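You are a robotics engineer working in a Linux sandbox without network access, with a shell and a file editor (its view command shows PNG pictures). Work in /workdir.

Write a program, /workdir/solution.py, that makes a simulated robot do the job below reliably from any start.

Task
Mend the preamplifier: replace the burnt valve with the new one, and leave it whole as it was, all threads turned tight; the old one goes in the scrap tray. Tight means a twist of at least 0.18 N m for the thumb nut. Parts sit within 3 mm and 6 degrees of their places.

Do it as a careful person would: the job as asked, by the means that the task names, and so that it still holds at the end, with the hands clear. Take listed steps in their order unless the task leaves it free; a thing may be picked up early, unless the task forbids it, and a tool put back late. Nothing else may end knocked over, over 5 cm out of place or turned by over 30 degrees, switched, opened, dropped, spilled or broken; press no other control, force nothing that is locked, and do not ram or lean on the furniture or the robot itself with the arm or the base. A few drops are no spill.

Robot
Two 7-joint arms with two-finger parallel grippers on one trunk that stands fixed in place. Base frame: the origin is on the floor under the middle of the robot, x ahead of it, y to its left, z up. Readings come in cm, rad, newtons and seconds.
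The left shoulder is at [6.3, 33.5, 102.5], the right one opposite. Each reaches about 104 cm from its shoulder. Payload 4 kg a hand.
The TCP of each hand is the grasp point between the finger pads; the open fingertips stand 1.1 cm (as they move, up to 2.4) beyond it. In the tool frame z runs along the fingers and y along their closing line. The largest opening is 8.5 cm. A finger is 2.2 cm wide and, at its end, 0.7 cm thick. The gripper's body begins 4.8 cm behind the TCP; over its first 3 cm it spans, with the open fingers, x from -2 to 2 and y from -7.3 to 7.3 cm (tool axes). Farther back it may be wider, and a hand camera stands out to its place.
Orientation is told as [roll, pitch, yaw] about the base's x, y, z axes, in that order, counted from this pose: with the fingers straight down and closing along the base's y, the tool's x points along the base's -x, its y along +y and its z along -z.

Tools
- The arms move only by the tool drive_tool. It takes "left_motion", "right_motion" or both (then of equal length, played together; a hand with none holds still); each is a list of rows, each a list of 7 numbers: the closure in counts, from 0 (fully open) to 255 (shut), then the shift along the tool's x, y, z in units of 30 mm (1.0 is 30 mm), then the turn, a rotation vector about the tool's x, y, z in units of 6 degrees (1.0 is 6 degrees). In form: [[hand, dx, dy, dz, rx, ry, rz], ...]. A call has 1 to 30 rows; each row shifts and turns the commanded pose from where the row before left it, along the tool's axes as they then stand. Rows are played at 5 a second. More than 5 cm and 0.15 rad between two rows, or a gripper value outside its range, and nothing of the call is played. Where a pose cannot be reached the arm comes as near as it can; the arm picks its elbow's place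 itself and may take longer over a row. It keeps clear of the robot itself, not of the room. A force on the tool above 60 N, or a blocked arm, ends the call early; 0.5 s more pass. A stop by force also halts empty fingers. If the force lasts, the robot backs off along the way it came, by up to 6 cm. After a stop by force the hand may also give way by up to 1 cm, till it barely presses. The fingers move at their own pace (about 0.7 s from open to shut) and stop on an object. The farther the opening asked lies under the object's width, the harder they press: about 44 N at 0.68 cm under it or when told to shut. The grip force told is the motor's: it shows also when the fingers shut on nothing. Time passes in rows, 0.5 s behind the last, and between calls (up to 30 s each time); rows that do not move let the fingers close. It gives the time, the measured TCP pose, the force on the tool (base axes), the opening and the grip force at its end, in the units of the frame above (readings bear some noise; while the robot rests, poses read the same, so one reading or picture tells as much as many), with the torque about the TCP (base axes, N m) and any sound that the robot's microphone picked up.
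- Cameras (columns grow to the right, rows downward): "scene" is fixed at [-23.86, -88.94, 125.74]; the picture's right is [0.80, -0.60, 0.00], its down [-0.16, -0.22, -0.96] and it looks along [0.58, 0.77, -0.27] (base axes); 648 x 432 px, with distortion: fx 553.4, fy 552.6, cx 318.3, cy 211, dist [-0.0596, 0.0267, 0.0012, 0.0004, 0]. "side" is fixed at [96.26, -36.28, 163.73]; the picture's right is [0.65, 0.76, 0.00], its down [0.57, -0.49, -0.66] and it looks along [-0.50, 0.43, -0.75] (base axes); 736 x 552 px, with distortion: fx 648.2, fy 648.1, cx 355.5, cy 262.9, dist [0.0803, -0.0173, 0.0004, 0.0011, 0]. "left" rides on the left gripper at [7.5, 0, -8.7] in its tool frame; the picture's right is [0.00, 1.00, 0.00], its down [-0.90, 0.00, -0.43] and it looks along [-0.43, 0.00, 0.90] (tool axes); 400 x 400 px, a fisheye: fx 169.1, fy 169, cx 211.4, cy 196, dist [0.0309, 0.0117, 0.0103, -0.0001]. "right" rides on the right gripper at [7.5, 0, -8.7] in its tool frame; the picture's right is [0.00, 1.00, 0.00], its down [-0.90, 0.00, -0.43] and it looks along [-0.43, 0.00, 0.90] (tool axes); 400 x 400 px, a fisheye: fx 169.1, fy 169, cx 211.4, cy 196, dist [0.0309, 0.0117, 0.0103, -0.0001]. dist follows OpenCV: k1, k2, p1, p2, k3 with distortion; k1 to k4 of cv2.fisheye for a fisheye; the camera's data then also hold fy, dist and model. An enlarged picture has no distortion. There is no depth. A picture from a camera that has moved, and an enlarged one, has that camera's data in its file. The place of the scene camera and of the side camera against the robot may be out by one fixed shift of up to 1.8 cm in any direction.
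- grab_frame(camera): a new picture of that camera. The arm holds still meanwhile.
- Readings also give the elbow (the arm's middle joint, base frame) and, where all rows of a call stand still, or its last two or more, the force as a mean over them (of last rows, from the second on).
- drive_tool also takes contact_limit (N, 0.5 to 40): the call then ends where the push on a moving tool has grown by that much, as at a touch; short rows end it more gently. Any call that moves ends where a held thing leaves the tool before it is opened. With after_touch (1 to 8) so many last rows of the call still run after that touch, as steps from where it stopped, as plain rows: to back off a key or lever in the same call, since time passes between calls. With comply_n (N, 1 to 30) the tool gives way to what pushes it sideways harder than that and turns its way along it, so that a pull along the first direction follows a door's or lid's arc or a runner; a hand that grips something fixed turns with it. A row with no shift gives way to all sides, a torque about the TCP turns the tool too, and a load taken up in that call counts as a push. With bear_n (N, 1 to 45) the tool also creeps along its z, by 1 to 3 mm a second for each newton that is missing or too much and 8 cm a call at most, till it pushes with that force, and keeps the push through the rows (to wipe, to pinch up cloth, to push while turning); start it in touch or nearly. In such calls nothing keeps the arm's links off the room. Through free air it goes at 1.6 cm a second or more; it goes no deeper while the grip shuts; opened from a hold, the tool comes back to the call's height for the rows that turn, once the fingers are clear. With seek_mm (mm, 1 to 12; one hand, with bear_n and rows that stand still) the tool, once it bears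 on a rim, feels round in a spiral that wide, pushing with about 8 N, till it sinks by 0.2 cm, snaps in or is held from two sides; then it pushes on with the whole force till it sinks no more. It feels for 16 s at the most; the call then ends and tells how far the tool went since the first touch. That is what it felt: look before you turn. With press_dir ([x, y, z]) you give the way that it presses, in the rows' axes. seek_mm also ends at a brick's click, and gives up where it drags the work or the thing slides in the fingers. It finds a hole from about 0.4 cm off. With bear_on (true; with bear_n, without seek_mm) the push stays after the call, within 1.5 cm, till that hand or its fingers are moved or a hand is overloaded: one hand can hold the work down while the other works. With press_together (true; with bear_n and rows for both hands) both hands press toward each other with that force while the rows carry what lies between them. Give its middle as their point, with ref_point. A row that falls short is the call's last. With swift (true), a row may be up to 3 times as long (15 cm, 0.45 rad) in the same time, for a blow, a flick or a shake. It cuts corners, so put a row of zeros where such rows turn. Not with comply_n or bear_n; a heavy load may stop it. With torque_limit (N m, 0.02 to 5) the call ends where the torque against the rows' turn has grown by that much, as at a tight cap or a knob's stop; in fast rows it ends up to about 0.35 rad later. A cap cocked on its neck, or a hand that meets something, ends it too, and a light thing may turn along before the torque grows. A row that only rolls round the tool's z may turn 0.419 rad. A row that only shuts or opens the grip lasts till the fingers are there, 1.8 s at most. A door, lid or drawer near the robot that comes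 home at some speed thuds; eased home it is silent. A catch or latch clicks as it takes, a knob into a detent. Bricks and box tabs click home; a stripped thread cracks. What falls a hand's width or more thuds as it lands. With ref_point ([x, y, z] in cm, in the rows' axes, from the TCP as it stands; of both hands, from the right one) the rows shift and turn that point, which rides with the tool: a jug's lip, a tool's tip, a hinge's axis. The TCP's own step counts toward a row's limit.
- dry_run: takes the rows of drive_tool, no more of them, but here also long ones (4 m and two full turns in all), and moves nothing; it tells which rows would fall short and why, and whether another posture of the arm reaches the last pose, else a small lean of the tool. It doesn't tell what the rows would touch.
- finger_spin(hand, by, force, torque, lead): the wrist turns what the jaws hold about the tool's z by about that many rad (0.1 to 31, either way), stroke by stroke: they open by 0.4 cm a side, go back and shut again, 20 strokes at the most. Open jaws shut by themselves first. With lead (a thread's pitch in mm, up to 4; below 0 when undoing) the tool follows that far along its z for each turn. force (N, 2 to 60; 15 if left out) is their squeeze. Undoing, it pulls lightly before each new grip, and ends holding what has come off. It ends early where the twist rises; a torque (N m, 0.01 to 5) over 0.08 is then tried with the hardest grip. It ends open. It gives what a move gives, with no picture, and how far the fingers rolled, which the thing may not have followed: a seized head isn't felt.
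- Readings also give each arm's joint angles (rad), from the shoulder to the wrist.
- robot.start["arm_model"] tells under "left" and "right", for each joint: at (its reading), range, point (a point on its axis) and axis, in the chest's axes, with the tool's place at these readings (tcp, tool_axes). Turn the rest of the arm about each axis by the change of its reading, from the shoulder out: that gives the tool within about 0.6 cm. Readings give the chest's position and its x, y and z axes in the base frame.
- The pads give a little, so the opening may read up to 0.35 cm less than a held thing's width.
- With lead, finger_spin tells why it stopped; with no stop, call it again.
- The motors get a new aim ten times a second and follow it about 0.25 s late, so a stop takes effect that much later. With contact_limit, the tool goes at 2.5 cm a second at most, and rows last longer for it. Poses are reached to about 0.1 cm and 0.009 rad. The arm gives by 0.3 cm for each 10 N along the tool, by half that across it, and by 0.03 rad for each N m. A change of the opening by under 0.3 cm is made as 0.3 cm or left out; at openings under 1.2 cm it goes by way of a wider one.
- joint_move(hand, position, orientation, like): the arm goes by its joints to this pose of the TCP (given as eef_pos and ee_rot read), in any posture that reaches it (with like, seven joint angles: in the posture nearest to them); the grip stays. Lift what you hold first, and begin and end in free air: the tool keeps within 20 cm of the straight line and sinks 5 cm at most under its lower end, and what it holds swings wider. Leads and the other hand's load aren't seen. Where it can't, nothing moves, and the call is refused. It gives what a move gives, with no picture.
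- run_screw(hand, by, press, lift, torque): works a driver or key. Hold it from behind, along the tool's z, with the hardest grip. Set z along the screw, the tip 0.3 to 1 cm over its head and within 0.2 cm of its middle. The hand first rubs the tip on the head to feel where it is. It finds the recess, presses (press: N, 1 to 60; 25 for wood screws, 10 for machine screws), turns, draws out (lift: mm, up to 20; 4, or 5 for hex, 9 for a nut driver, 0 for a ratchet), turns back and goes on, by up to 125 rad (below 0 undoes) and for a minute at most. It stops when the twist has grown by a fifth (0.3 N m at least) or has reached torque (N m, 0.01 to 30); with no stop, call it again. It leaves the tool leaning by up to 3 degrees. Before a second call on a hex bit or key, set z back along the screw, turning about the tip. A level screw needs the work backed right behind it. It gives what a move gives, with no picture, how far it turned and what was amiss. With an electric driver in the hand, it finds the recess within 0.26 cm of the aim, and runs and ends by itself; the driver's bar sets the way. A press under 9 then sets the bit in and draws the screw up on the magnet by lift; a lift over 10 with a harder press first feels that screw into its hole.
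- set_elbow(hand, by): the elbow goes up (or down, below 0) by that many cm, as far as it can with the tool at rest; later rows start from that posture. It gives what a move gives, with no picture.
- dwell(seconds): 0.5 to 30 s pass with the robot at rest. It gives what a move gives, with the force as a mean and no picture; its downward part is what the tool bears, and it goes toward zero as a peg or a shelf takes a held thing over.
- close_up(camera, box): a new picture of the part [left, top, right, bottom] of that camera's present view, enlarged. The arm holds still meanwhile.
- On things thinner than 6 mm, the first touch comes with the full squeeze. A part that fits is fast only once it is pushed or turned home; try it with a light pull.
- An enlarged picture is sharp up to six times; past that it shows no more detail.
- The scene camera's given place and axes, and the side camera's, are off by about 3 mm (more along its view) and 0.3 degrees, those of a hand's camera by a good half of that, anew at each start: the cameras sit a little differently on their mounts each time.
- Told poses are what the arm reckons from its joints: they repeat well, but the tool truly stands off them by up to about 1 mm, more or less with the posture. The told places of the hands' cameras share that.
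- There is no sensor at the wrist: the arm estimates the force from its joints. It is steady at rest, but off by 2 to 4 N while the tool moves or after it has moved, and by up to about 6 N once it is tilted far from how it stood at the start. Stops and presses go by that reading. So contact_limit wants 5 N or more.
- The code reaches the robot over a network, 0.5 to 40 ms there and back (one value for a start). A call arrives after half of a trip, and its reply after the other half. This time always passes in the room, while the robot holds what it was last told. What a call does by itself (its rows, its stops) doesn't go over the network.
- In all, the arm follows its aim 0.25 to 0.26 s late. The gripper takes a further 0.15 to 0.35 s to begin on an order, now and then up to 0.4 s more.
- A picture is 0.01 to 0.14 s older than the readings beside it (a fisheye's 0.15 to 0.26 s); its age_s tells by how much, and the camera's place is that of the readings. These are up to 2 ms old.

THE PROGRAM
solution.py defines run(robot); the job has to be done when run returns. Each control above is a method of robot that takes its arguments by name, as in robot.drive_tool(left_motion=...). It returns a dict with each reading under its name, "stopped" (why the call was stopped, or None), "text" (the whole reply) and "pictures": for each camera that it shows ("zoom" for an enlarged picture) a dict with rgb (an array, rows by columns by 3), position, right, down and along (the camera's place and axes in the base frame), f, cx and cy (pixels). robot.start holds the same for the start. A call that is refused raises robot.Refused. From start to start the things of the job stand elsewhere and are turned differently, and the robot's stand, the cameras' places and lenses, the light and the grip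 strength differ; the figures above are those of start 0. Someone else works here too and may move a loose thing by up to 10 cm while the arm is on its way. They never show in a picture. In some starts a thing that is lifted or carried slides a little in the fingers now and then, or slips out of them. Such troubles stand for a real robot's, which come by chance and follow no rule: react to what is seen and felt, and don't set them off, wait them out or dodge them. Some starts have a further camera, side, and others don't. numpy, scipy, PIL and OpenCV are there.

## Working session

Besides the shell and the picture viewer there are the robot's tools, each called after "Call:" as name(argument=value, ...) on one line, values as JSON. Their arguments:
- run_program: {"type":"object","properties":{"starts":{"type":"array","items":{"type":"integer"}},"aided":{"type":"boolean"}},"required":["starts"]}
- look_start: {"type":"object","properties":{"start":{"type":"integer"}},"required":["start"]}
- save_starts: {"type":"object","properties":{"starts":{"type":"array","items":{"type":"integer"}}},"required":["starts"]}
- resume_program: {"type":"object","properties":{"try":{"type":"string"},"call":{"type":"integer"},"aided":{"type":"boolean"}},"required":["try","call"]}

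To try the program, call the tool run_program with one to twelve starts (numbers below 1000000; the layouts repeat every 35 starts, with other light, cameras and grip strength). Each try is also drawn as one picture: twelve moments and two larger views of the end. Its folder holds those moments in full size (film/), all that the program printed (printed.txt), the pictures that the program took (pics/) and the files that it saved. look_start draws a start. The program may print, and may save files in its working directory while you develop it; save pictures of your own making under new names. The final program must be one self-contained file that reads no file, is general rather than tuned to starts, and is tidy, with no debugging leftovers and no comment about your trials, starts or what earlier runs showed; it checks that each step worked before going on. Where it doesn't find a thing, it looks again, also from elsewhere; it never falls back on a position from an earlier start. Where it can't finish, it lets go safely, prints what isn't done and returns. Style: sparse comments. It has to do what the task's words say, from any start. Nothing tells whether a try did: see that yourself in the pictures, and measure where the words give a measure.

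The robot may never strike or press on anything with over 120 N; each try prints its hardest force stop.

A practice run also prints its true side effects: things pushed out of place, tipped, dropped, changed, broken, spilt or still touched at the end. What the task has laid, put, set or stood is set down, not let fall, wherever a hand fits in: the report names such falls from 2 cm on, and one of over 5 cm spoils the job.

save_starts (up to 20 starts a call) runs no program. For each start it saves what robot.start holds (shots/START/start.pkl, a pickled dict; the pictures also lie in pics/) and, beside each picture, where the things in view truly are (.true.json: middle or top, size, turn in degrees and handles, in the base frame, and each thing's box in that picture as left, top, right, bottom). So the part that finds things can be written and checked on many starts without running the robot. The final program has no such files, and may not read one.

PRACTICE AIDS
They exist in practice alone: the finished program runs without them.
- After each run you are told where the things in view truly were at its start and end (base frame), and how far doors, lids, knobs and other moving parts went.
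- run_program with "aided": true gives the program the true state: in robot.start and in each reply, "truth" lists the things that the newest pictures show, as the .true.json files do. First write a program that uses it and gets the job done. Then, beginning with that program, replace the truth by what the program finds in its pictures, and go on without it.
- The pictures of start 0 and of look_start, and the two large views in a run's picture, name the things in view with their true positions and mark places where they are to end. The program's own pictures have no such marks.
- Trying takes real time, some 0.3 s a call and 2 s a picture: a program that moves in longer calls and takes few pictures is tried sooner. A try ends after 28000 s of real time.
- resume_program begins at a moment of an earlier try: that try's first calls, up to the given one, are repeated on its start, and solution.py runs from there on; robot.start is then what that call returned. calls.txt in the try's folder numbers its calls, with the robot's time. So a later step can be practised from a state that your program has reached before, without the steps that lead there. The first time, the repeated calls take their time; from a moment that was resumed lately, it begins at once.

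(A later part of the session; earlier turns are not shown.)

Call:
run_program(starts=[700,703,706,709,712,715,718,721,724,727,730,733], aided=false)

```text
start 700: the program ran to its end; ended at 1577 s after 738 calls; force stops 0; side effects: none; picture: runs/040_start700/film.png
truly, at the start (base frame, cm): preamplifier chassis middle [56.8, 4.6, 84.1], turned -90.0 degrees; valve cage middle [54.9, 4.6, 85.4], turned -90.0 degrees; valve middle [54.9, 9.1, 85.0], turned -90.0 degrees; valve middle [54.9, 4.6, 85.0], turned -90.0 degrees; valve middle [61.3, -12.9, 80.9], turned -90.0 degrees; thumb nut middle [54.9, 12.8, 90.6], turned -90.0 degrees; thumb nut middle [54.9, -3.6, 90.6], turned -90.0 degrees; burnt valve middle [54.9, 0.1, 85.0], turned -90.0 degrees; scrap tray top [53.3, -22.6, 77.3], turned -90.0 degrees; scrap tray middle [53.3, -22.6, 78.4], turned -90.0 degrees; preamplifier service board middle [56.8, 4.6, 77.1], turned -90.0 degrees; cassette deck input knob middle [76.0, -9.5, 83.1], turned to 162.0 degrees (shut 0.0, open 270.0); cassette deck dub button middle [74.5, -2.5, 82.6], slid to -0.0 (shut 0.0, open 0.2); disc writer write button middle [73.0, -23.7, 80.2], slid to -0.0 (shut 0.0, open 0.2)
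truly, at the end (base frame, cm): preamplifier chassis middle [56.9, 4.6, 84.1], turned -90.0 degrees; valve cage middle [55.0, 4.7, 85.4], turned -90.0 degrees; valve middle [55.0, 9.1, 85.0], turned -90.0 degrees; valve middle [55.0, 4.6, 85.0], turned -90.0 degrees; valve middle [55.0, 0.1, 85.0], turned -99.0 degrees; thumb nut middle [55.0, 12.8, 90.6], turned -131.0 degrees; thumb nut middle [55.0, -3.6, 90.6], turned -85.0 degrees; burnt valve middle [53.3, -22.4, 78.8], turned 42.0 degrees; scrap tray top [53.3, -22.6, 77.3], turned -90.0 degrees; scrap tray middle [53.3, -22.6, 78.4], turned -90.0 degrees; preamplifier leaflet middle [57.5, 66.1, 89.3], turned -84.0 degrees; disc writer verify button middle [73.0, -35.3, 80.2], slid to -0.0 (shut 0.0, open 0.2); cable tester test button middle [74.2, 39.5, 80.7], slid to -0.0 (shut 0.0, open 0.2); drum sampler erase button middle [73.5, -52.5, 80.7], slid to -0.0 (shut 0.0, open 0.2); disc writer write button middle [73.0, -23.7, 80.2], slid to -0.0 (shut 0.0, open 0.2)
truly, parts that move: cassette deck input knob turns from 0 (shut) to 270 (open) degrees: 162 at the start, 162 to 162 on the way, 162 at the end; cassette deck dub button slides from 0 (shut) to 2 (open) mm: -0 at the start, -0 to -0 on the way, -0 at the end; disc writer write button slides from 0 (shut) to 2 (open) mm: -0 at the start, -0 to -0 on the way, -0 at the end; cable tester test button slides from 0 (shut) to 2 (open) mm: -0 at the start, -0 to -0 on the way, -0 at the end; drum sampler erase button slides from 0 (shut) to 2 (open) mm: -0 at the start, -0 to -0 on the way, -0 at the end; cassette deck forward button slides from 0 (shut) to 2 (open) mm: -0 at the start, -0 to -0 on the way, -0 at the end; cassette deck play button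 slides from 0 (shut) to 2 (open) mm: -0 at the start, -0 to -0 on the way, -0 at the end; cassette deck stop button slides from 0 (shut) to 2 (open) mm: -0 at the start, -0 to -0 on the way, -0 at the end
Done: find the amplifier.
Done: take off the left nut.
Done: take off the right nut.
Done: take off the cage.
Done: take off the clamp bar.
Done: find the burnt valve.
Done: put the burnt valve in the tray.
Done: plug in the new valve.
Done: put back the clamp bar.
Done: put back the cage.
Done: screw on the left nut.
Done: screw on the right nut.

start 703: the program ran to its end; ended at 1285 s after 701 calls; force stops 0; side effects: none; picture: runs/040_start703/film.png
truly, at the start (base frame, cm): preamplifier chassis middle [57.0, -46.5, 84.1], turned -135.0 degrees; valve cage middle [55.6, -45.2, 85.4], turned -135.0 degrees; valve middle [58.8, -42.0, 85.0], turned -135.0 degrees; valve middle [55.6, -45.2, 85.0], turned -135.0 degrees; valve middle [47.9, -62.1, 80.9], turned -135.0 degrees; thumb nut middle [61.4, -39.3, 90.6], turned -135.0 degrees; thumb nut middle [49.9, -51.0, 90.6], turned -135.0 degrees; burnt valve middle [52.5, -48.4, 85.0], turned -135.0 degrees; scrap tray top [35.4, -63.4, 77.3], turned -135.0 degrees
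truly, at the end (base frame, cm): preamplifier chassis middle [57.0, -46.5, 84.1], turned -135.0 degrees; clamp bar middle [77.0, -32.1, 77.3], turned -135.0 degrees; valve cage middle [69.4, -24.8, 81.4], turned -135.0 degrees; valve middle [58.8, -42.0, 85.0], turned -135.0 degrees; valve middle [55.6, -45.2, 85.0], turned -135.0 degrees; valve middle [52.5, -48.4, 85.0], turned -135.0 degrees; thumb nut middle [70.3, -32.5, 77.7], turned -151.0 degrees; thumb nut middle [40.5, -54.2, 77.7], turned 88.0 degrees; burnt valve middle [35.3, -63.5, 78.8], turned 56.0 degrees; scrap tray top [35.4, -63.4, 77.3], turned -135.0 degrees; preamplifier service board middle [57.0, -46.5, 77.1], turned -135.0 degrees; cassette deck stop button middle [67.9, -58.7, 82.6], slid to -0.0 (shut 0.0, open 0.2); cassette deck forward button middle [70.7, -55.8, 82.6], slid to -0.0 (shut 0.0, open 0.2); cassette deck dub button middle [65.1, -61.5, 82.6], slid to -0.0 (shut 0.0, open 0.2); cassette deck play button middle [73.5, -53.0, 82.6], slid to -0.0 (shut 0.0, open 0.2); cassette deck rewind button middle [76.4, -50.2, 82.6], slid to -0.0 (shut 0.0, open 0.2)
truly, parts that move: cassette deck stop button slides from 0 (shut) to 2 (open) mm: -0 at the start, -0 to -0 on the way, -0 at the end; cassette deck forward button slides from 0 (shut) to 2 (open) mm: -0 at the start, -0 to -0 on the way, -0 at the end; cassette deck dub button slides from 0 (shut) to 2 (open) mm: -0 at the start, -0 to -0 on the way, -0 at the end; cassette deck play button slides from 0 (shut) to 2 (open) mm: -0 at the start, -0 to -0 on the way, -0 at the end; cassette deck rewind button slides from 0 (shut) to 2 (open) mm: -0 at the start, -0 to -0 on the way, -0 at the end; cassette deck input knob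 turns from 0 (shut) to 270 (open) degrees: 162 at the start, 162 to 162 on the way, 162 at the end; cassette deck power switch turns from 0 (shut) to 50 (open) degrees: 0 at the start, 0 to 0 on the way, 0 at the end; cable tester test button slides from 0 (shut) to 2 (open) mm: -0 at the start, -0 to -0 on the way, -0 at the end
Done: find the amplifier.
Done: take off the left nut.
Done: take off the right nut.
Done: take off the cage.
Done: take off the clamp bar.
Done: find the burnt valve.
Done: put the burnt valve in the tray.
Done: plug in the new valve.
Trouble: the amplifier is not in sight.
Trouble: the amplifier is not in sight.
Trouble: the amplifier is not in sight.
Trouble: the amplifier is not in sight.
Trouble: the amplifier is not in sight.
Trouble: the amplifier is not in sight.
Trouble: the amplifier is not in sight.
Trouble: the amplifier is not in sight.
Not done: put back the clamp bar; put back the cage; screw on the left nut; screw on the right nut

start 706: the program ran to its end; ended at 1636 s after 771 calls; force stops 0; side effects: none; picture: runs/040_start706/film.png
truly, at the start (base frame, cm): preamplifier chassis middle [67.4, 9.1, 84.1], turned -92.0 degrees; valve cage middle [65.5, 9.2, 85.4], turned -92.0 degrees; valve middle [65.6, 13.7, 85.0], turned -92.0 degrees; valve middle [65.5, 9.2, 85.0], turned -92.0 degrees; valve middle [71.4, -8.5, 80.9], turned -92.0 degrees; thumb nut middle [65.7, 17.4, 90.6], turned -92.0 degrees; thumb nut middle [65.3, 1.0, 90.6], turned -92.0 degrees; burnt valve middle [65.4, 4.7, 85.0], turned -92.0 degrees; scrap tray top [63.2, -18.0, 77.3], turned -92.0 degrees
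truly, at the end (base frame, cm): preamplifier chassis middle [67.4, 9.1, 84.1], turned -92.0 degrees; valve cage middle [65.5, 9.2, 85.4], turned -92.0 degrees; valve middle [65.6, 13.7, 85.0], turned -92.0 degrees; valve middle [65.5, 9.2, 85.0], turned -92.0 degrees; valve middle [65.4, 4.7, 85.0], turned -91.0 degrees; thumb nut middle [65.7, 17.4, 90.6], turned -130.0 degrees; thumb nut middle [65.3, 1.0, 90.6], turned 14.0 degrees; burnt valve middle [63.0, -17.8, 78.8], turned 142.0 degrees; scrap tray top [63.2, -18.0, 77.3], turned -92.0 degrees
truly, parts that move: cassette deck play button slides from 0 (shut) to 2 (open) mm: -0 at the start, -0 to -0 on the way, -0 at the end; cassette deck forward button slides from 0 (shut) to 2 (open) mm: -0 at the start, -0 to -0 on the way, -0 at the end; cassette deck rewind button slides from 0 (shut) to 2 (open) mm: -0 at the start, -0 to -0 on the way, -0 at the end; cassette deck stop button slides from 0 (shut) to 2 (open) mm: -0 at the start, -0 to -0 on the way, -0 at the end; cassette deck dub button slides from 0 (shut) to 2 (open) mm: -0 at the start, -0 to -0 on the way, -0 at the end; cassette deck power switch turns from 0 (shut) to 50 (open) degrees: 0 at the start, 0 to 0 on the way, 0 at the end; cassette deck input knob turns from 0 (shut) to 270 (open) degrees: 162 at the start, 162 to 162 on the way, 162 at the end; disc writer write button slides from 0 (shut) to 2 (open) mm: -0 at the start, -0 to -0 on the way, -0 at the end
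Done: find the amplifier.
Done: take off the left nut.
Done: take off the right nut.
Done: take off the cage.
Done: take off the clamp bar.
Done: find the burnt valve.
Done: put the burnt valve in the tray.
Done: plug in the new valve.
Done: put back the clamp bar.
Done: put back the cage.
Done: screw on the left nut.
Done: screw on the right nut.

start 709: the program ran to its end; ended at 1750 s after 800 calls; force stops 0; side effects: none; picture: runs/040_start709/film.png
truly, at the start (base frame, cm): preamplifier chassis middle [61.0, 3.4, 84.1], turned -88.0 degrees; valve cage middle [59.1, 3.3, 85.4], turned -88.0 degrees; valve middle [58.9, 7.8, 85.0], turned -88.0 degrees; valve middle [59.1, 3.3, 85.0], turned -88.0 degrees; valve middle [66.2, -14.0, 80.9], turned -88.0 degrees; thumb nut middle [58.8, 11.5, 90.6], turned -88.0 degrees; thumb nut middle [59.4, -4.9, 90.6], turned -88.0 degrees; burnt valve middle [59.3, -1.2, 85.0], turned -88.0 degrees; scrap tray top [58.5, -24.0, 77.3], turned -88.0 degrees; scrap tray middle [58.5, -24.0, 78.4], turned -88.0 degrees; preamplifier service board middle [61.0, 3.4, 77.1], turned -88.0 degrees
truly, at the end (base frame, cm): preamplifier chassis middle [61.0, 3.3, 84.1], turned -88.0 degrees; valve cage middle [59.1, 3.3, 85.4], turned -88.0 degrees; valve middle [58.9, 7.8, 85.0], turned -88.0 degrees; valve middle [59.1, 3.3, 85.0], turned -88.0 degrees; valve middle [59.2, -1.2, 85.0], turned -88.0 degrees; thumb nut middle [58.8, 11.5, 90.6], turned 30.0 degrees; thumb nut middle [59.4, -4.9, 90.6], turned -35.0 degrees; burnt valve middle [58.4, -23.8, 78.8], turned 174.0 degrees; scrap tray top [58.5, -24.0, 77.3], turned -88.0 degrees; preamplifier leaflet middle [61.9, 63.0,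 89.3], turned -89.0 degrees; scrap tray middle [58.5, -24.0, 78.4], turned -88.0 degrees
truly, parts that move: cassette deck forward button slides from 0 (shut) to 2 (open) mm: -0 at the start, -0 to -0 on the way, -0 at the end; cassette deck play button slides from 0 (shut) to 2 (open) mm: -0 at the start, -0 to -0 on the way, -0 at the end; cassette deck stop button slides from 0 (shut) to 2 (open) mm: -0 at the start, -0 to -0 on the way, -0 at the end; cassette deck rewind button slides from 0 (shut) to 2 (open) mm: -0 at the start, -0 to -0 on the way, -0 at the end; cassette deck dub button slides from 0 (shut) to 2 (open) mm: -0 at the start, -0 to -0 on the way, -0 at the end; cassette deck input knob turns from 0 (shut) to 270 (open) degrees: 162 at the start, 162 to 162 on the way, 162 at the end; cassette deck power switch turns from 0 (shut) to 50 (open) degrees: 0 at the start, 0 to 0 on the way, 0 at the end; cable tester test button slides from 0 (shut) to 2 (open) mm: -0 at the start, -0 to -0 on the way, -0 at the end
Trouble: the nuts were not seen well.
Done: find the amplifier.
Done: take off the left nut.
Done: take off the right nut.
Done: take off the cage.
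Done: take off the clamp bar.
Done: find the burnt valve.
Done: put the burnt valve in the tray.
Done: plug in the new valve.
Done: put back the clamp bar.
Done: put back the cage.
Done: screw on the left nut.
Done: screw on the right nut.

start 712: the program ran to its end; ended at 1642 s after 758 calls; force stops 0; side effects: none; picture: runs/040_start712/film.png
truly, at the start (base frame, cm): preamplifier chassis middle [63.3, -5.2, 84.1], turned -91.0 degrees; valve cage middle [61.4, -5.2, 85.4], turned -91.0 degrees; valve middle [61.4, -0.7, 85.0], turned -91.0 degrees; valve middle [61.4, -5.2, 85.0], turned -91.0 degrees; valve middle [67.5, -22.8, 80.9], turned -91.0 degrees; thumb nut middle [61.5, 3.0, 90.6], turned -91.0 degrees; thumb nut middle [61.3, -13.4, 90.6], turned -91.0 degrees; burnt valve middle [61.3, -9.7, 85.0], turned -91.0 degrees; scrap tray top [59.4, -32.4, 77.3], turned -91.0 degrees; scrap tray middle [59.4, -32.4, 78.4], turned -91.0 degrees; preamplifier service board middle [63.3, -5.2, 77.1], turned -91.0 degrees
truly, at the end (base frame, cm): preamplifier chassis middle [63.3, -5.2, 84.1], turned -91.0 degrees; valve cage middle [61.5, -5.2, 85.4], turned -91.0 degrees; valve middle [61.5, -0.7, 85.0], turned -91.0 degrees; valve middle [61.4, -5.2, 85.0], turned -91.0 degrees; valve middle [61.3, -9.7, 85.0], turned -91.0 degrees; thumb nut middle [61.5, 3.0, 90.6], turned -145.0 degrees; thumb nut middle [61.3, -13.4, 90.6], turned -102.0 degrees; burnt valve middle [60.3, -32.1, 78.8], turned 178.0 degrees; scrap tray top [59.4, -32.4, 77.3], turned -91.0 degrees; preamplifier leaflet middle [61.5, 54.4, 89.3], turned -92.0 degrees; scrap tray middle [59.4, -32.4, 78.4], turned -91.0 degrees
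truly, parts that move: cassette deck dub button slides from 0 (shut) to 2 (open) mm: -0 at the start, -0 to -0 on the way, -0 at the end; cassette deck input knob turns from 0 (shut) to 270 (open) degrees: 162 at the start, 162 to 162 on the way, 162 at the end; cassette deck stop button slides from 0 (shut) to 2 (open) mm: -0 at the start, -0 to -0 on the way, -0 at the end; cassette deck forward button slides from 0 (shut) to 2 (open) mm: -0 at the start, -0 to -0 on the way, -0 at the end; cassette deck play button slides from 0 (shut) to 2 (open) mm: -0 at the start, -0 to -0 on the way, -0 at the end; cassette deck rewind button slides from 0 (shut) to 2 (open) mm: -0 at the start, -0 to -0 on the way, -0 at the end; disc writer write button slides from 0 (shut) to 2 (open) mm: -0 at the start, -0 to -0 on the way, -0 at the end; cassette deck power switch turns from 0 (shut) to 50 (open) degrees: 0 at the start, 0 to 0 on the way, 0 at the end
Done: find the amplifier.
Done: take off the left nut.
Done: take off the right nut.
Done: take off the cage.
Done: take off the clamp bar.
Done: find the burnt valve.
Done: put the burnt valve in the tray.
Done: plug in the new valve.
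Done: put back the clamp bar.
Done: put back the cage.
Done: screw on the left nut.
Done: screw on the right nut.

start 715: the program ran to its end; ended at 1527 s after 691 calls; force stops 0; side effects: none; picture: runs/040_start715/film.png
truly, at the start (base frame, cm): preamplifier chassis middle [46.8, -46.6, 84.1], turned -134.0 degrees; valve cage middle [45.5, -45.3, 85.4], turned -134.0 degrees; valve middle [48.6, -42.0, 85.0], turned -134.0 degrees; valve middle [45.5, -45.3, 85.0], turned -134.0 degrees; valve middle [38.1, -62.4, 80.9], turned -134.0 degrees; thumb nut middle [51.1, -39.3, 90.6], turned -134.0 degrees; thumb nut middle [39.8, -51.2, 90.6], turned -134.0 degrees; burnt valve middle [42.4, -48.5, 85.0], turned -134.0 degrees; scrap tray top [25.6, -63.9, 77.3], turned -134.0 degrees; preamplifier service board middle [46.8, -46.6, 77.1], turned -134.0 degrees; scrap tray middle [25.6, -63.9, 78.4], turned -134.0 degrees; disc writer write button middle [52.6, -64.8, 80.2], slid to -0.0 (shut 0.0, open 0.2); cassette deck input knob middle [64.7, -56.9, 83.1], turned to 162.0 degrees (shut 0.0, open 270.0)
truly, at the end (base frame, cm): preamplifier chassis middle [46.9, -46.6, 84.1], turned -134.0 degrees; valve cage middle [45.5, -45.3, 85.4], turned -134.0 degrees; valve middle [48.6, -42.0, 85.0], turned -134.0 degrees; valve middle [45.5, -45.3, 85.0], turned -134.0 degrees; valve middle [42.4, -48.5, 85.0], turned -134.0 degrees; thumb nut middle [51.1, -39.3, 90.6], turned 12.0 degrees; thumb nut middle [39.8, -51.2, 90.6], turned 7.0 degrees; burnt valve middle [25.6, -63.9, 78.8], turned -172.0 degrees; scrap tray top [25.6, -63.9, 77.3], turned -134.0 degrees; cassette deck dub button middle [68.6, -50.9, 82.6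], slid to -0.0 (shut 0.0, open 0.2); cassette deck input knob middle [64.7, -56.9, 83.1], turned to 162.0 degrees (shut 0.0, open 270.0); preamplifier service board middle [46.9, -46.6, 77.1], turned -134.0 degrees; cassette deck stop button middle [71.4, -48.1, 82.6], slid to -0.0 (shut 0.0, open 0.2); cassette deck forward button middle [74.3, -45.2, 82.6], slid to -0.0 (shut 0.0, open 0.2); cassette deck play button middle [77.1, -42.4, 82.6], slid to -0.0 (shut 0.0, open 0.2); disc writer write button middle [52.6, -64.8, 80.2], slid to -0.0 (shut 0.0, open 0.2)
truly, parts that move: disc writer write button slides from 0 (shut) to 2 (open) mm: -0 at the start, -0 to -0 on the way, -0 at the end; cassette deck input knob turns from 0 (shut) to 270 (open) degrees: 162 at the start, 162 to 162 on the way, 162 at the end; cassette deck dub button slides from 0 (shut) to 2 (open) mm: -0 at the start, -0 to -0 on the way, -0 at the end; cassette deck stop button slides from 0 (shut) to 2 (open) mm: -0 at the start, -0 to -0 on the way, -0 at the end; cassette deck forward button slides from 0 (shut) to 2 (open) mm: -0 at the start, -0 to -0 on the way, -0 at the end; cassette deck play button slides from 0 (shut) to 2 (open) mm: -0 at the start, -0 to -0 on the way, -0 at the end; disc writer verify button slides from 0 (shut) to 2 (open) mm: -0 at the start, -0 to -0 on the way, -0 at the end; cassette deck rewind button slides from 0 (shut) to 2 (open) mm: -0 at the start, -0 to -0 on the way, -0 at the end
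Done: find the amplifier.
Done: take off the left nut.
Done: take off the right nut.
Done: take off the cage.
Done: take off the clamp bar.
Done: find the burnt valve.
Done: put the burnt valve in the tray.
Done: plug in the new valve.
Done: put back the clamp bar.
Done: put back the cage.
Done: screw on the left nut.
Done: screw on the right nut.

start 718: the program ran to its end; ended at 1639 s after 756 calls; force stops 0; side effects: none; picture: runs/040_start718/film.png
truly, at the start (base frame, cm): preamplifier chassis middle [70.2, 15.1, 84.1], turned -91.0 degrees; valve cage middle [68.3, 15.1, 85.4], turned -91.0 degrees; valve middle [68.3, 19.6, 85.0], turned -91.0 degrees; valve middle [68.3, 15.1, 85.0], turned -91.0 degrees; valve middle [74.4, -2.5, 80.9], turned -91.0 degrees; thumb nut middle [68.4, 23.3, 90.6], turned -91.0 degrees; thumb nut middle [68.1, 6.9, 90.6], turned -91.0 degrees; burnt valve middle [68.2, 10.6, 85.0], turned -91.0 degrees; scrap tray top [66.3, -12.0, 77.3], turned -91.0 degrees
truly, at the end (base frame, cm): preamplifier chassis middle [70.2, 15.1, 84.1], turned -91.0 degrees; valve cage middle [68.4, 15.2, 85.4], turned -91.0 degrees; valve middle [68.4, 19.6, 85.0], turned -91.0 degrees; valve middle [68.3, 15.1, 85.0], turned -91.0 degrees; valve middle [68.2, 10.6, 85.0], turned -151.0 degrees; thumb nut middle [68.4, 23.3, 90.6], turned 15.0 degrees; thumb nut middle [68.2, 6.9, 90.6], turned 76.0 degrees; burnt valve middle [66.2, -11.7, 78.8], turned 145.0 degrees; scrap tray top [66.3, -12.1, 77.3], turned -91.0 degrees
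truly, parts that move: cassette deck forward button slides from 0 (shut) to 2 (open) mm: -0 at the start, -0 to -0 on the way, -0 at the end; cassette deck stop button slides from 0 (shut) to 2 (open) mm: -0 at the start, -0 to -0 on the way, -0 at the end; cassette deck play button slides from 0 (shut) to 2 (open) mm: -0 at the start, -0 to -0 on the way, -0 at the end; cassette deck dub button slides from 0 (shut) to 2 (open) mm: -0 at the start, -0 to -0 on the way, -0 at the end; cassette deck rewind button slides from 0 (shut) to 2 (open) mm: -0 at the start, -0 to -0 on the way, -0 at the end; cassette deck input knob turns from 0 (shut) to 270 (open) degrees: 162 at the start, 162 to 162 on the way, 162 at the end; disc writer write button slides from 0 (shut) to 2 (open) mm: -0 at the start, -0 to -0 on the way, -0 at the end; cassette deck power switch turns from 0 (shut) to 50 (open) degrees: 0 at the start, 0 to 0 on the way, 0 at the end
Done: find the amplifier.
Done: take off the left nut.
Done: take off the right nut.
Done: take off the cage.
Done: take off the clamp bar.
Done: find the burnt valve.
Done: put the burnt valve in the tray.
Done: plug in the new valve.
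Done: put back the clamp bar.
Done: put back the cage.
Done: screw on the left nut.
Done: screw on the right nut.

start 721: the program ran to its end; ended at 1879 s after 830 calls; force stops 0; side effects: none; picture: runs/040_start721/film.png
truly, at the start (base frame, cm): preamplifier chassis middle [55.9, 2.4, 84.1], turned -94.0 degrees; valve cage middle [54.0, 2.5, 85.4], turned -94.0 degrees; valve middle [54.3, 7.0, 85.0], turned -94.0 degrees; valve middle [54.0, 2.5, 85.0], turned -94.0 degrees; valve middle [59.1, -15.4, 80.9], turned -94.0 degrees; thumb nut middle [54.6, 10.7, 90.6], turned -94.0 degrees; thumb nut middle [53.4, -5.6, 90.6], turned -94.0 degrees; burnt valve middle [53.7, -2.0, 85.0], turned -94.0 degrees; scrap tray top [50.5, -24.5, 77.3], turned -94.0 degrees; scrap tray middle [50.5, -24.5, 78.4], turned -94.0 degrees; preamplifier service board middle [55.9, 2.4, 77.1], turned -94.0 degrees
truly, at the end (base frame, cm): preamplifier chassis middle [55.9, 2.4, 84.1], turned -94.0 degrees; valve cage middle [54.0, 2.6, 85.4], turned -94.0 degrees; valve middle [54.3, 7.1, 85.0], turned -94.0 degrees; valve middle [54.0, 2.6, 85.0], turned -94.0 degrees; valve middle [53.7, -1.9, 85.0], turned -94.0 degrees; thumb nut middle [54.6, 10.7, 90.6], turned -68.0 degrees; thumb nut middle [53.4, -5.6, 90.6], turned -169.0 degrees; burnt valve middle [51.3, -24.0, 78.8], turned 16.0 degrees; scrap tray top [50.4, -24.5, 77.3], turned -94.0 degrees; preamplifier leaflet middle [57.5, 61.3, 89.3], turned -95.0 degrees; scrap tray middle [50.4, -24.5, 78.4], turned -94.0 degrees; cable tester test button middle [74.2, 44.5, 80.7], slid to -0.0 (shut 0.0, open 0.2); drum sampler erase button middle [73.5, -47.5, 80.7], slid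 to -0.0 (shut 0.0, open 0.2); disc writer verify button middle [73.0, -30.3, 80.2], slid to -0.0 (shut 0.0, open 0.2); cassette deck power switch middle [75.9, 26.0, 83.5], turned to 0.0 degrees (shut 0.0, open 50.0); drum sampler play button middle [76.5, -47.5, 80.7], slid to -0.0 (shut 0.0, open 0.2)
truly, parts that move: cable tester test button slides from 0 (shut) to 2 (open) mm: -0 at the start, -0 to -0 on the way, -0 at the end; cassette deck power switch turns from 0 (shut) to 50 (open) degrees: 0 at the start, 0 to 0 on the way, 0 at the end; drum sampler erase button slides from 0 (shut) to 2 (open) mm: -0 at the start, -0 to -0 on the way, -0 at the end; disc writer verify button slides from 0 (shut) to 2 (open) mm: -0 at the start, -0 to -0 on the way, -0 at the end; drum sampler play button slides from 0 (shut) to 2 (open) mm: -0 at the start, -0 to -0 on the way, -0 at the end; cassette deck dub button slides from 0 (shut) to 2 (open) mm: -0 at the start, -0 to -0 on the way, -0 at the end; cassette deck stop button slides from 0 (shut) to 2 (open) mm: -0 at the start, -0 to -0 on the way, -0 at the end; cassette deck forward button slides from 0 (shut) to 2 (open) mm: -0 at the start, -0 to -0 on the way, -0 at the end
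Done: find the amplifier.
Done: take off the left nut.
Done: take off the right nut.
Done: take off the cage.
Done: take off the clamp bar.
Done: find the burnt valve.
Done: put the burnt valve in the tray.
Done: plug in the new valve.
Done: put back the clamp bar.
Done: put back the cage.
Done: screw on the left nut.
Done: screw on the right nut.

start 724: the program ran to its end; ended at 1570 s after 743 calls; force stops 0; side effects: none; picture: runs/040_start724/film.png
truly, at the start (base frame, cm): preamplifier chassis middle [56.2, 12.6, 84.1], turned -93.0 degrees; valve cage middle [54.3, 12.7, 85.4], turned -93.0 degrees; valve middle [54.5, 17.2, 85.0], turned -93.0 degrees; valve middle [54.3, 12.7, 85.0], turned -93.0 degrees; valve middle [59.8, -5.1, 80.9], turned -93.0 degrees; thumb nut middle [54.7, 20.9, 90.6], turned -93.0 degrees; thumb nut middle [53.9, 4.5, 90.6], turned -93.0 degrees; burnt valve middle [54.1, 8.2, 85.0], turned -93.0 degrees; scrap tray top [51.3, -14.4, 77.3], turned -93.0 degrees; scrap tray middle [51.3, -14.4, 78.4], turned -93.0 degrees; preamplifier service board middle [56.2, 12.6, 77.1], turned -93.0 degrees
truly, at the end (base frame, cm): preamplifier chassis middle [56.2, 12.6, 84.1], turned -93.0 degrees; valve cage middle [54.3, 12.8, 85.4], turned -93.0 degrees; valve middle [54.5, 17.2, 85.0], turned -93.0 degrees; valve middle [54.3, 12.7, 85.0], turned -93.0 degrees; valve middle [54.1, 8.2, 85.0], turned -93.0 degrees; thumb nut middle [54.7, 20.9, 90.6], turned 69.0 degrees; thumb nut middle [53.9, 4.5, 90.6], turned 176.0 degrees; burnt valve middle [52.4, -14.4, 78.8], turned 16.0 degrees; scrap tray top [51.3, -14.4, 77.3], turned -93.0 degrees; drum sampler erase button middle [73.5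, -42.5, 80.7], slid to -0.0 (shut 0.0, open 0.2); cassette deck power switch middle [75.9, 31.0, 83.5], turned to 0.0 degrees (shut 0.0, open 50.0); cable tester test button middle [74.2, 49.5, 80.7], slid to -0.0 (shut 0.0, open 0.2); drum sampler play button middle [76.5, -42.5, 80.7], slid to -0.0 (shut 0.0, open 0.2); sampler hat pad middle [75.0, -50.6, 80.8], slid to -0.0 (shut 0.0, open 0.2); cassette deck rewind button middle [74.5, 23.5, 82.6], slid to -0.0 (shut 0.0, open 0.2); disc writer verify button middle [73.0, -25.3, 80.2], slid to -0.0 (shut 0.0, open 0.2)
truly, parts that move: cassette deck power switch turns from 0 (shut) to 50 (open) degrees: 0 at the start, 0 to 0 on the way, 0 at the end; cable tester test button slides from 0 (shut) to 2 (open) mm: -0 at the start, -0 to -0 on the way, -0 at the end; cassette deck rewind button slides from 0 (shut) to 2 (open) mm: -0 at the start, -0 to -0 on the way, -0 at the end; drum sampler erase button slides from 0 (shut) to 2 (open) mm: -0 at the start, -0 to -0 on the way, -0 at the end; drum sampler play button slides from 0 (shut) to 2 (open) mm: -0 at the start, -0 to -0 on the way, -0 at the end; sampler hat pad slides from 0 (shut) to 2 (open) mm: -0 at the start, -0 to -0 on the way, -0 at the end; cassette deck stop button slides from 0 (shut) to 2 (open) mm: -0 at the start, -0 to -0 on the way, -0 at the end; cassette deck forward button slides from 0 (shut) to 2 (open) mm: -0 at the start, -0 to -0 on the way, -0 at the end
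Done: find the amplifier.
Done: take off the left nut.
Done: take off the right nut.
Done: take off the cage.
Done: take off the clamp bar.
Done: find the burnt valve.
Done: put the burnt valve in the tray.
Done: plug in the new valve.
Done: put back the clamp bar.
Done: put back the cage.
Done: screw on the left nut.
Done: screw on the right nut.

start 727: the program ran to its end; ended at 1537 s after 735 calls; force stops 0; side effects: none; picture: runs/040_start727/film.png
truly, at the start (base frame, cm): preamplifier chassis middle [54.5, 45.9, 84.1], turned -45.0 degrees; valve cage middle [53.2, 44.5, 85.4], turned -45.0 degrees; valve middle [50.0, 47.7, 85.0], turned -45.0 degrees; valve middle [53.2, 44.5, 85.0], turned -45.0 degrees; valve middle [70.1, 36.7, 80.9], turned -45.0 degrees; thumb nut middle [47.4, 50.3, 90.6], turned -45.0 degrees; thumb nut middle [59.0, 38.7, 90.6], turned -45.0 degrees; burnt valve middle [56.3, 41.4, 85.0], turned -45.0 degrees; scrap tray top [71.3, 24.2, 77.3], turned -45.0 degrees; preamplifier service board middle [54.5, 45.9, 77.1], turned -45.0 degrees; cassette deck dub button middle [61.5, 65.1, 82.6], slid to -0.0 (shut 0.0, open 0.2); cassette deck stop button middle [58.7, 67.9, 82.6], slid to -0.0 (shut 0.0, open 0.2); cassette deck input knob middle [67.5, 61.2, 83.1], turned to 162.0 degrees (shut 0.0, open 270.0); cassette deck forward button middle [55.9, 70.7, 82.6], slid to -0.0 (shut 0.0, open 0.2); cassette deck play button middle [53.0, 73.5, 82.6], slid to -0.0 (shut 0.0, open 0.2); cassette deck rewind button middle [50.2, 76.4, 82.6], slid to -0.0 (shut 0.0, open 0.2)
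truly, at the end (base frame, cm): preamplifier chassis middle [54.5, 45.9, 84.1], turned -45.0 degrees; valve cage middle [53.2, 44.6, 85.4], turned -45.0 degrees; valve middle [50.0, 47.7, 85.0], turned -45.0 degrees; valve middle [53.2, 44.5, 85.0], turned -45.0 degrees; valve middle [56.3, 41.4, 85.0], turned -46.0 degrees; thumb nut middle [47.4, 50.3, 90.6], turned -4.0 degrees; thumb nut middle [58.9, 38.7, 90.6], turned 36.0 degrees; burnt valve middle [71.1, 24.4, 78.8], turned 175.0 degrees; scrap tray top [71.3, 24.2, 77.3], turned -45.0 degrees; preamplifier service board middle [54.5, 45.9, 77.1], turned -45.0 degrees; cassette deck input knob middle [67.5, 61.2, 83.1], turned to 162.0 degrees (shut 0.0, open 270.0); cassette deck dub button middle [61.5, 65.1, 82.6], slid to -0.0 (shut 0.0, open 0.2); cassette deck stop button middle [58.7, 67.9, 82.6], slid to -0.0 (shut 0.0, open 0.2); disc writer write button middle [75.4, 49.0, 80.2], slid to -0.0 (shut 0.0, open 0.2)
truly, parts that move: cassette deck dub button slides from 0 (shut) to 2 (open) mm: -0 at the start, -0 to -0 on the way, -0 at the end; cassette deck stop button slides from 0 (shut) to 2 (open) mm: -0 at the start, -0 to -0 on the way, -0 at the end; cassette deck input knob turns from 0 (shut) to 270 (open) degrees: 162 at the start, 162 to 162 on the way, 162 at the end; cassette deck forward button slides from 0 (shut) to 2 (open) mm: -0 at the start, -0 to -0 on the way, -0 at the end; cassette deck play button slides from 0 (shut) to 2 (open) mm: -0 at the start, -0 to -0 on the way, -0 at the end; cassette deck rewind button slides from 0 (shut) to 2 (open) mm: -0 at the start, -0 to -0 on the way, -0 at the end; disc writer write button slides from 0 (shut) to 2 (open) mm: -0 at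 the start, -0 to -0 on the way, -0 at the end; cassette deck power switch turns from 0 (shut) to 50 (open) degrees: 0 at the start, 0 to 0 on the way, 0 at the end
Done: find the amplifier.
Done: take off the left nut.
Done: take off the right nut.
Done: take off the cage.
Done: take off the clamp bar.
Done: find the burnt valve.
Done: put the burnt valve in the tray.
Done: plug in the new valve.
Done: put back the clamp bar.
Done: put back the cage.
Trouble: the left nut left the fingers.
Done: screw on the left nut.
Done: screw on the right nut.

start 730: the program ran to its end; ended at 1154 s after 781 calls; force stops 0; side effects: none; picture: runs/040_start730/film.png
truly, at the start (base frame, cm): preamplifier chassis middle [61.3, 4.2, 84.1], turned -93.0 degrees; valve cage middle [59.4, 4.3, 85.4], turned -93.0 degrees; valve middle [59.6, 8.8, 85.0], turned -93.0 degrees; valve middle [59.4, 4.3, 85.0], turned -93.0 degrees; valve middle [65.0, -13.5, 80.9], turned -93.0 degrees; thumb nut middle [59.8, 12.5, 90.6], turned -93.0 degrees; thumb nut middle [59.0, -3.9, 90.6], turned -93.0 degrees; burnt valve middle [59.2, -0.2, 85.0], turned -93.0 degrees; scrap tray top [56.6, -22.8, 77.3], turned -93.0 degrees; scrap tray middle [56.6, -22.8, 78.4], turned -93.0 degrees; preamplifier service board middle [61.3, 4.2, 77.1], turned -93.0 degrees
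truly, at the end (base frame, cm): preamplifier chassis middle [61.3, 4.2, 84.1], turned -92.0 degrees; clamp bar middle [59.4, 4.3, 89.0], turned -92.0 degrees; valve cage middle [59.7, 4.4, 87.1], turned -92.0 degrees; valve middle [59.6, 8.8, 85.0], turned -92.0 degrees; valve middle [59.4, 4.3, 85.0], turned -92.0 degrees; valve middle [65.0, -13.5, 80.9], turned -93.0 degrees; thumb nut middle [61.5, 23.8, 77.7], turned -65.0 degrees; thumb nut middle [54.1, -12.4, 77.7], turned -11.0 degrees; burnt valve middle [59.2, -0.2, 85.0], turned -92.0 degrees; scrap tray top [56.6, -22.8, 77.3], turned -93.0 degrees; scrap tray middle [56.6, -22.8, 78.4], turned -93.0 degrees; preamplifier leaflet middle [61.7, 67.0, 89.3], turned -97.0 degrees
truly, parts that move: cassette deck stop button slides from 0 (shut) to 2 (open) mm: -0 at the start, -0 to -0 on the way, -0 at the end; cassette deck forward button slides from 0 (shut) to 2 (open) mm: -0 at the start, -0 to -0 on the way, -0 at the end; cassette deck dub button slides from 0 (shut) to 2 (open) mm: -0 at the start, -0 to -0 on the way, -0 at the end; cassette deck play button slides from 0 (shut) to 2 (open) mm: -0 at the start, -0 to -0 on the way, -0 at the end; cassette deck rewind button slides from 0 (shut) to 2 (open) mm: -0 at the start, -0 to -0 on the way, -0 at the end; cassette deck input knob turns from 0 (shut) to 270 (open) degrees: 162 at the start, 162 to 162 on the way, 162 at the end; cassette deck power switch turns from 0 (shut) to 50 (open) degrees: 0 at the start, 0 to 0 on the way, 0 at the end; battery drawer slides from 0 (shut) to 336 (open) mm: 0 at the start, 0 to 0 on the way, 0 at the end
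Done: find the amplifier.
Done: take off the left nut.
Done: take off the right nut.
Trouble: stopped in row 5 (left hand): the held thing left the tool; the commanded pose is now the measured one.
Trouble: the cage is not where it was.
Trouble: the cage is not where it was.
Trouble: the cage is not where it was.
Trouble: the cage is not where it was.
Trouble: the cage is not where it was.
Trouble: the cage is not where it was.
Trouble: the cage is not where it was.
Not done: take off the cage; take off the clamp bar; find the burnt valve; put the burnt valve in the tray; plug in the new valve; put back the clamp bar; put back the cage; screw on the left nut; screw on the right nut

start 733: the program ran to its end; ended at 1819 s after 831 calls; force stops 0; side effects: none; picture: runs/040_start733/film.png
truly, at the start (base frame, cm): preamplifier chassis middle [61.2, -5.0, 84.1], turned -89.0 degrees; valve cage middle [59.3, -5.1, 85.4], turned -89.0 degrees; valve middle [59.3, -0.6, 85.0], turned -89.0 degrees; valve middle [59.3, -5.1, 85.0], turned -89.0 degrees; valve middle [66.1, -22.4, 80.9], turned -89.0 degrees; thumb nut middle [59.2, 3.1, 90.6], turned -89.0 degrees; thumb nut middle [59.5, -13.2, 90.6], turned -89.0 degrees; burnt valve middle [59.4, -9.5, 85.0], turned -89.0 degrees; scrap tray top [58.2, -32.3, 77.3], turned -89.0 degrees; scrap tray middle [58.2, -32.3, 78.4], turned -89.0 degrees
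truly, at the end (base frame, cm): preamplifier chassis middle [61.3, -5.0, 84.1], turned -89.0 degrees; valve cage middle [59.4, -5.1, 85.4], turned -89.0 degrees; valve middle [59.3, -0.5, 85.0], turned -89.0 degrees; valve middle [59.4, -5.0, 85.0], turned -89.0 degrees; valve middle [59.4, -9.5, 85.0], turned -89.0 degrees; thumb nut middle [59.2, 3.2, 90.6], turned -93.0 degrees; thumb nut middle [59.5, -13.2, 90.6], turned -32.0 degrees; burnt valve middle [58.3, -32.4, 78.8], turned 142.0 degrees; scrap tray top [58.2, -32.3, 77.3], turned -89.0 degrees; preamplifier leaflet middle [60.8, 58.1, 89.3], turned -90.0 degrees; scrap tray middle [58.2, -32.3, 78.4], turned -89.0 degrees
truly, parts that move: cassette deck dub button slides from 0 (shut) to 2 (open) mm: -0 at the start, -0 to -0 on the way, -0 at the end; cassette deck stop button slides from 0 (shut) to 2 (open) mm: -0 at the start, -0 to -0 on the way, -0 at the end; cassette deck forward button slides from 0 (shut) to 2 (open) mm: -0 at the start, -0 to -0 on the way, -0 at the end; cassette deck input knob turns from 0 (shut) to 270 (open) degrees: 162 at the start, 162 to 162 on the way, 162 at the end; cassette deck play button slides from 0 (shut) to 2 (open) mm: -0 at the start, -0 to -0 on the way, -0 at the end; cassette deck rewind button slides from 0 (shut) to 2 (open) mm: -0 at the start, -0 to -0 on the way, -0 at the end; cassette deck power switch turns from 0 (shut) to 50 (open) degrees: 0 at the start, 0 to 0 on the way, 0 at the end; cable tester test button slides from 0 (shut) to 2 (open) mm: -0 at the start, -0 to -0 on the way, -0 at the end
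Done: find the amplifier.
Done: take off the left nut.
Done: take off the right nut.
Done: take off the cage.
Done: take off the clamp bar.
Done: find the burnt valve.
Done: put the burnt valve in the tray.
Done: plug in the new valve.
Done: put back the clamp bar.
Done: put back the cage.
Done: screw on the left nut.
Done: screw on the right nut.
```

```bash
cd /workdir && ls runs/040_start703/pics/*.png | tail -24 | xargs -n1 basename | tr '\n' ' '; echo; ls runs/040_start730/pics/*.png | xargs -n1 basename | tr '\n' ' '; ls runs/040_start703; cat > dev/sheet.py <<'EOF'
import sys
from PIL import Image, ImageDraw
run=sys.argv[1]; names=sys.argv[2:]
import glob
n=len(names); cols=min(4,n); S=400 if n>3 else 600
W=Image.new('RGB',(cols*S,((n+cols-1)//cols)*S))
for i,nm in enumerate(names):
    f=glob.glob('/workdir/runs/%s/pics/%s_*.png'%(run,nm))[0]
    im=Image.open(f).convert('RGB').resize((S,S)); ImageDraw.Draw(im).text((3,3),nm,fill=(255,255,0))
    W.paste(im,((i%cols)*S,(i//cols)*S))
W.save('/workdir/dev/v.png')
EOF
```

```text
568_zoom.png 584_zoom.png 585_zoom.png 590_zoom.png 595_zoom.png 604_zoom.png 609_zoom.png 615_zoom.png 631_zoom.png 632_zoom.png 637_zoom.png 642_zoom.png 651_zoom.png 657_zoom.png 662_zoom.png 678_zoom.png 679_zoom.png 685_zoom.png 690_zoom.png 699_zoom.png 705_zoom.png 710_zoom.png 726_zoom.png 727_zoom.png 
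000_left.png 000_right.png 000_scene.png 000_side.png 001_left.png 002_right.png 003_scene.png 012_zoom.png 017_zoom.png 018_zoom.png 023_zoom.png 024_zoom.png 029_zoom.png 030_zoom.png 034_zoom.png 035_zoom.png 040_zoom.png 041_zoom.png 050_zoom.png 051_zoom.png 056_zoom.png 057_zoom.png 062_zoom.png 063_zoom.png 067_zoom.png 068_zoom.png 073_zoom.png 074_zoom.png 083_zoom.png 088_zoom.png 102_zoom.png 107_zoom.png 124_zoom.png 128_zoom.png 140_zoom.png 145_zoom.png 154_zoom.png 163_zoom.png 168_zoom.png 181_zoom.png 186_zoom.png 199_zoom.png 203_zoom.png 215_zoom.png 219_zoom.png 228_zoom.png 238_zoom.png 243_zoom.png 258_zoom.png 259_zoom.png 265_zoom.png 270_zoom.png 275_zoom.png 276_zoom.png 281_zoom.png 286_zoom.png 291_zoom.png 292_zoom.png 297_zoom.png 302_zoom.png 308_zoom.png 309_zoom.png 314_zoom.png 320_zoom.png 325_zoom.png 326_zoom.png 331_zoom.png 336_zoom.png 341_zoom.png 342_zoom.png 350_zoom.png 355_zoom.png 360_zoom.png 361_zoom.png 366_zoom.png 371_zoom.png 376_zoom.png 377_zoom.png 382_zoom.png 387_zoom.png 393_zoom.png 394_zoom.png 399_zoom.png 405_zoom.png 410_zoom.png 411_zoom.png 416_zoom.png 422_zoom.png 427_zoom.png 428_zoom.png 436_zoom.png 442_zoom.png 447_zoom.png 448_zoom.png 453_zoom.png 459_zoom.png 464_zoom.png 465_zoom.png 470_zoom.png 475_zoom.png 480_zoom.png 481_zoom.png 487_zoom.png 492_zoom.png 497_zoom.png 498_zoom.png 503_zoom.png 508_zoom.png 513_zoom.png 514_zoom.png 521_zoom.png 527_zoom.png 532_zoom.png 533_zoom.png 539_zoom.png 544_zoom.png 549_zoom.png 550_zoom.png 555_zoom.png 561_zoom.png 566_zoom.png 567_zoom.png 572_zoom.png 577_zoom.png 582_zoom.png 583_zoom.png 588_zoom.png 594_zoom.png 599_zoom.png 600_zoom.png 607_zoom.png 612_zoom.png 617_zoom.png 618_zoom.png 623_zoom.png 628_zoom.png 633_zoom.png 634_zoom.png 639_zoom.png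 643_zoom.png 648_zoom.png 654_zoom.png 655_zoom.png 660_zoom.png 666_zoom.png 671_zoom.png 672_zoom.png 679_zoom.png 684_zoom.png 689_zoom.png 690_zoom.png 695_zoom.png 700_zoom.png 706_zoom.png 712_zoom.png 713_zoom.png 718_zoom.png 723_zoom.png 728_zoom.png 729_zoom.png 734_zoom.png 739_zoom.png 744_zoom.png 745_zoom.png 752_zoom.png 757_zoom.png 762_zoom.png 763_zoom.png 768_zoom.png 772_zoom.png 778_zoom.png 783_zoom.png 784_zoom.png 789_zoom.png 794_zoom.png 799_zoom.png 800_zoom.png 805_zoom.png 810_zoom.png 815_zoom.png 816_zoom.png calls.txt
film
film.png
pics
printed.txt
solution.py
```

```bash
cd /workdir && python dev/sheet.py 040_start703 568 584 585 590 609 615 631 632 && cp dev/v.png dev/v1.png; python dev/sheet.py 040_start730 238 243 258 259 265 270 275 276; sed -n 236,262p runs/040_start730/calls.txt | tr '\n' ';'
```

```text
236 663.2 s drive_tool;237 664.2 s dwell;238 664.2 s close_up;239 665.4 s drive_tool;240 666.9 s drive_tool;241 667.6 s drive_tool;242 668.7 s dwell;243 668.7 s close_up;244 669.5 s drive_tool;245 671.8 s drive_tool;246 672.7 s drive_tool;247 673.7 s dwell;248 673.8 s close_up;249 673.9 s close_up;250 676.3 s drive_tool;251 677.0 s drive_tool;252 677.8 s drive_tool;253 678.8 s dwell;254 678.8 s close_up;255 680.0 s drive_tool;256 681.5 s drive_tool;257 682.2 s drive_tool;258 683.2 s dwell;259 683.3 s close_up;260 684.1 s drive_tool;261 686.4 s drive_tool;262 687.1 s drive_tool;
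```

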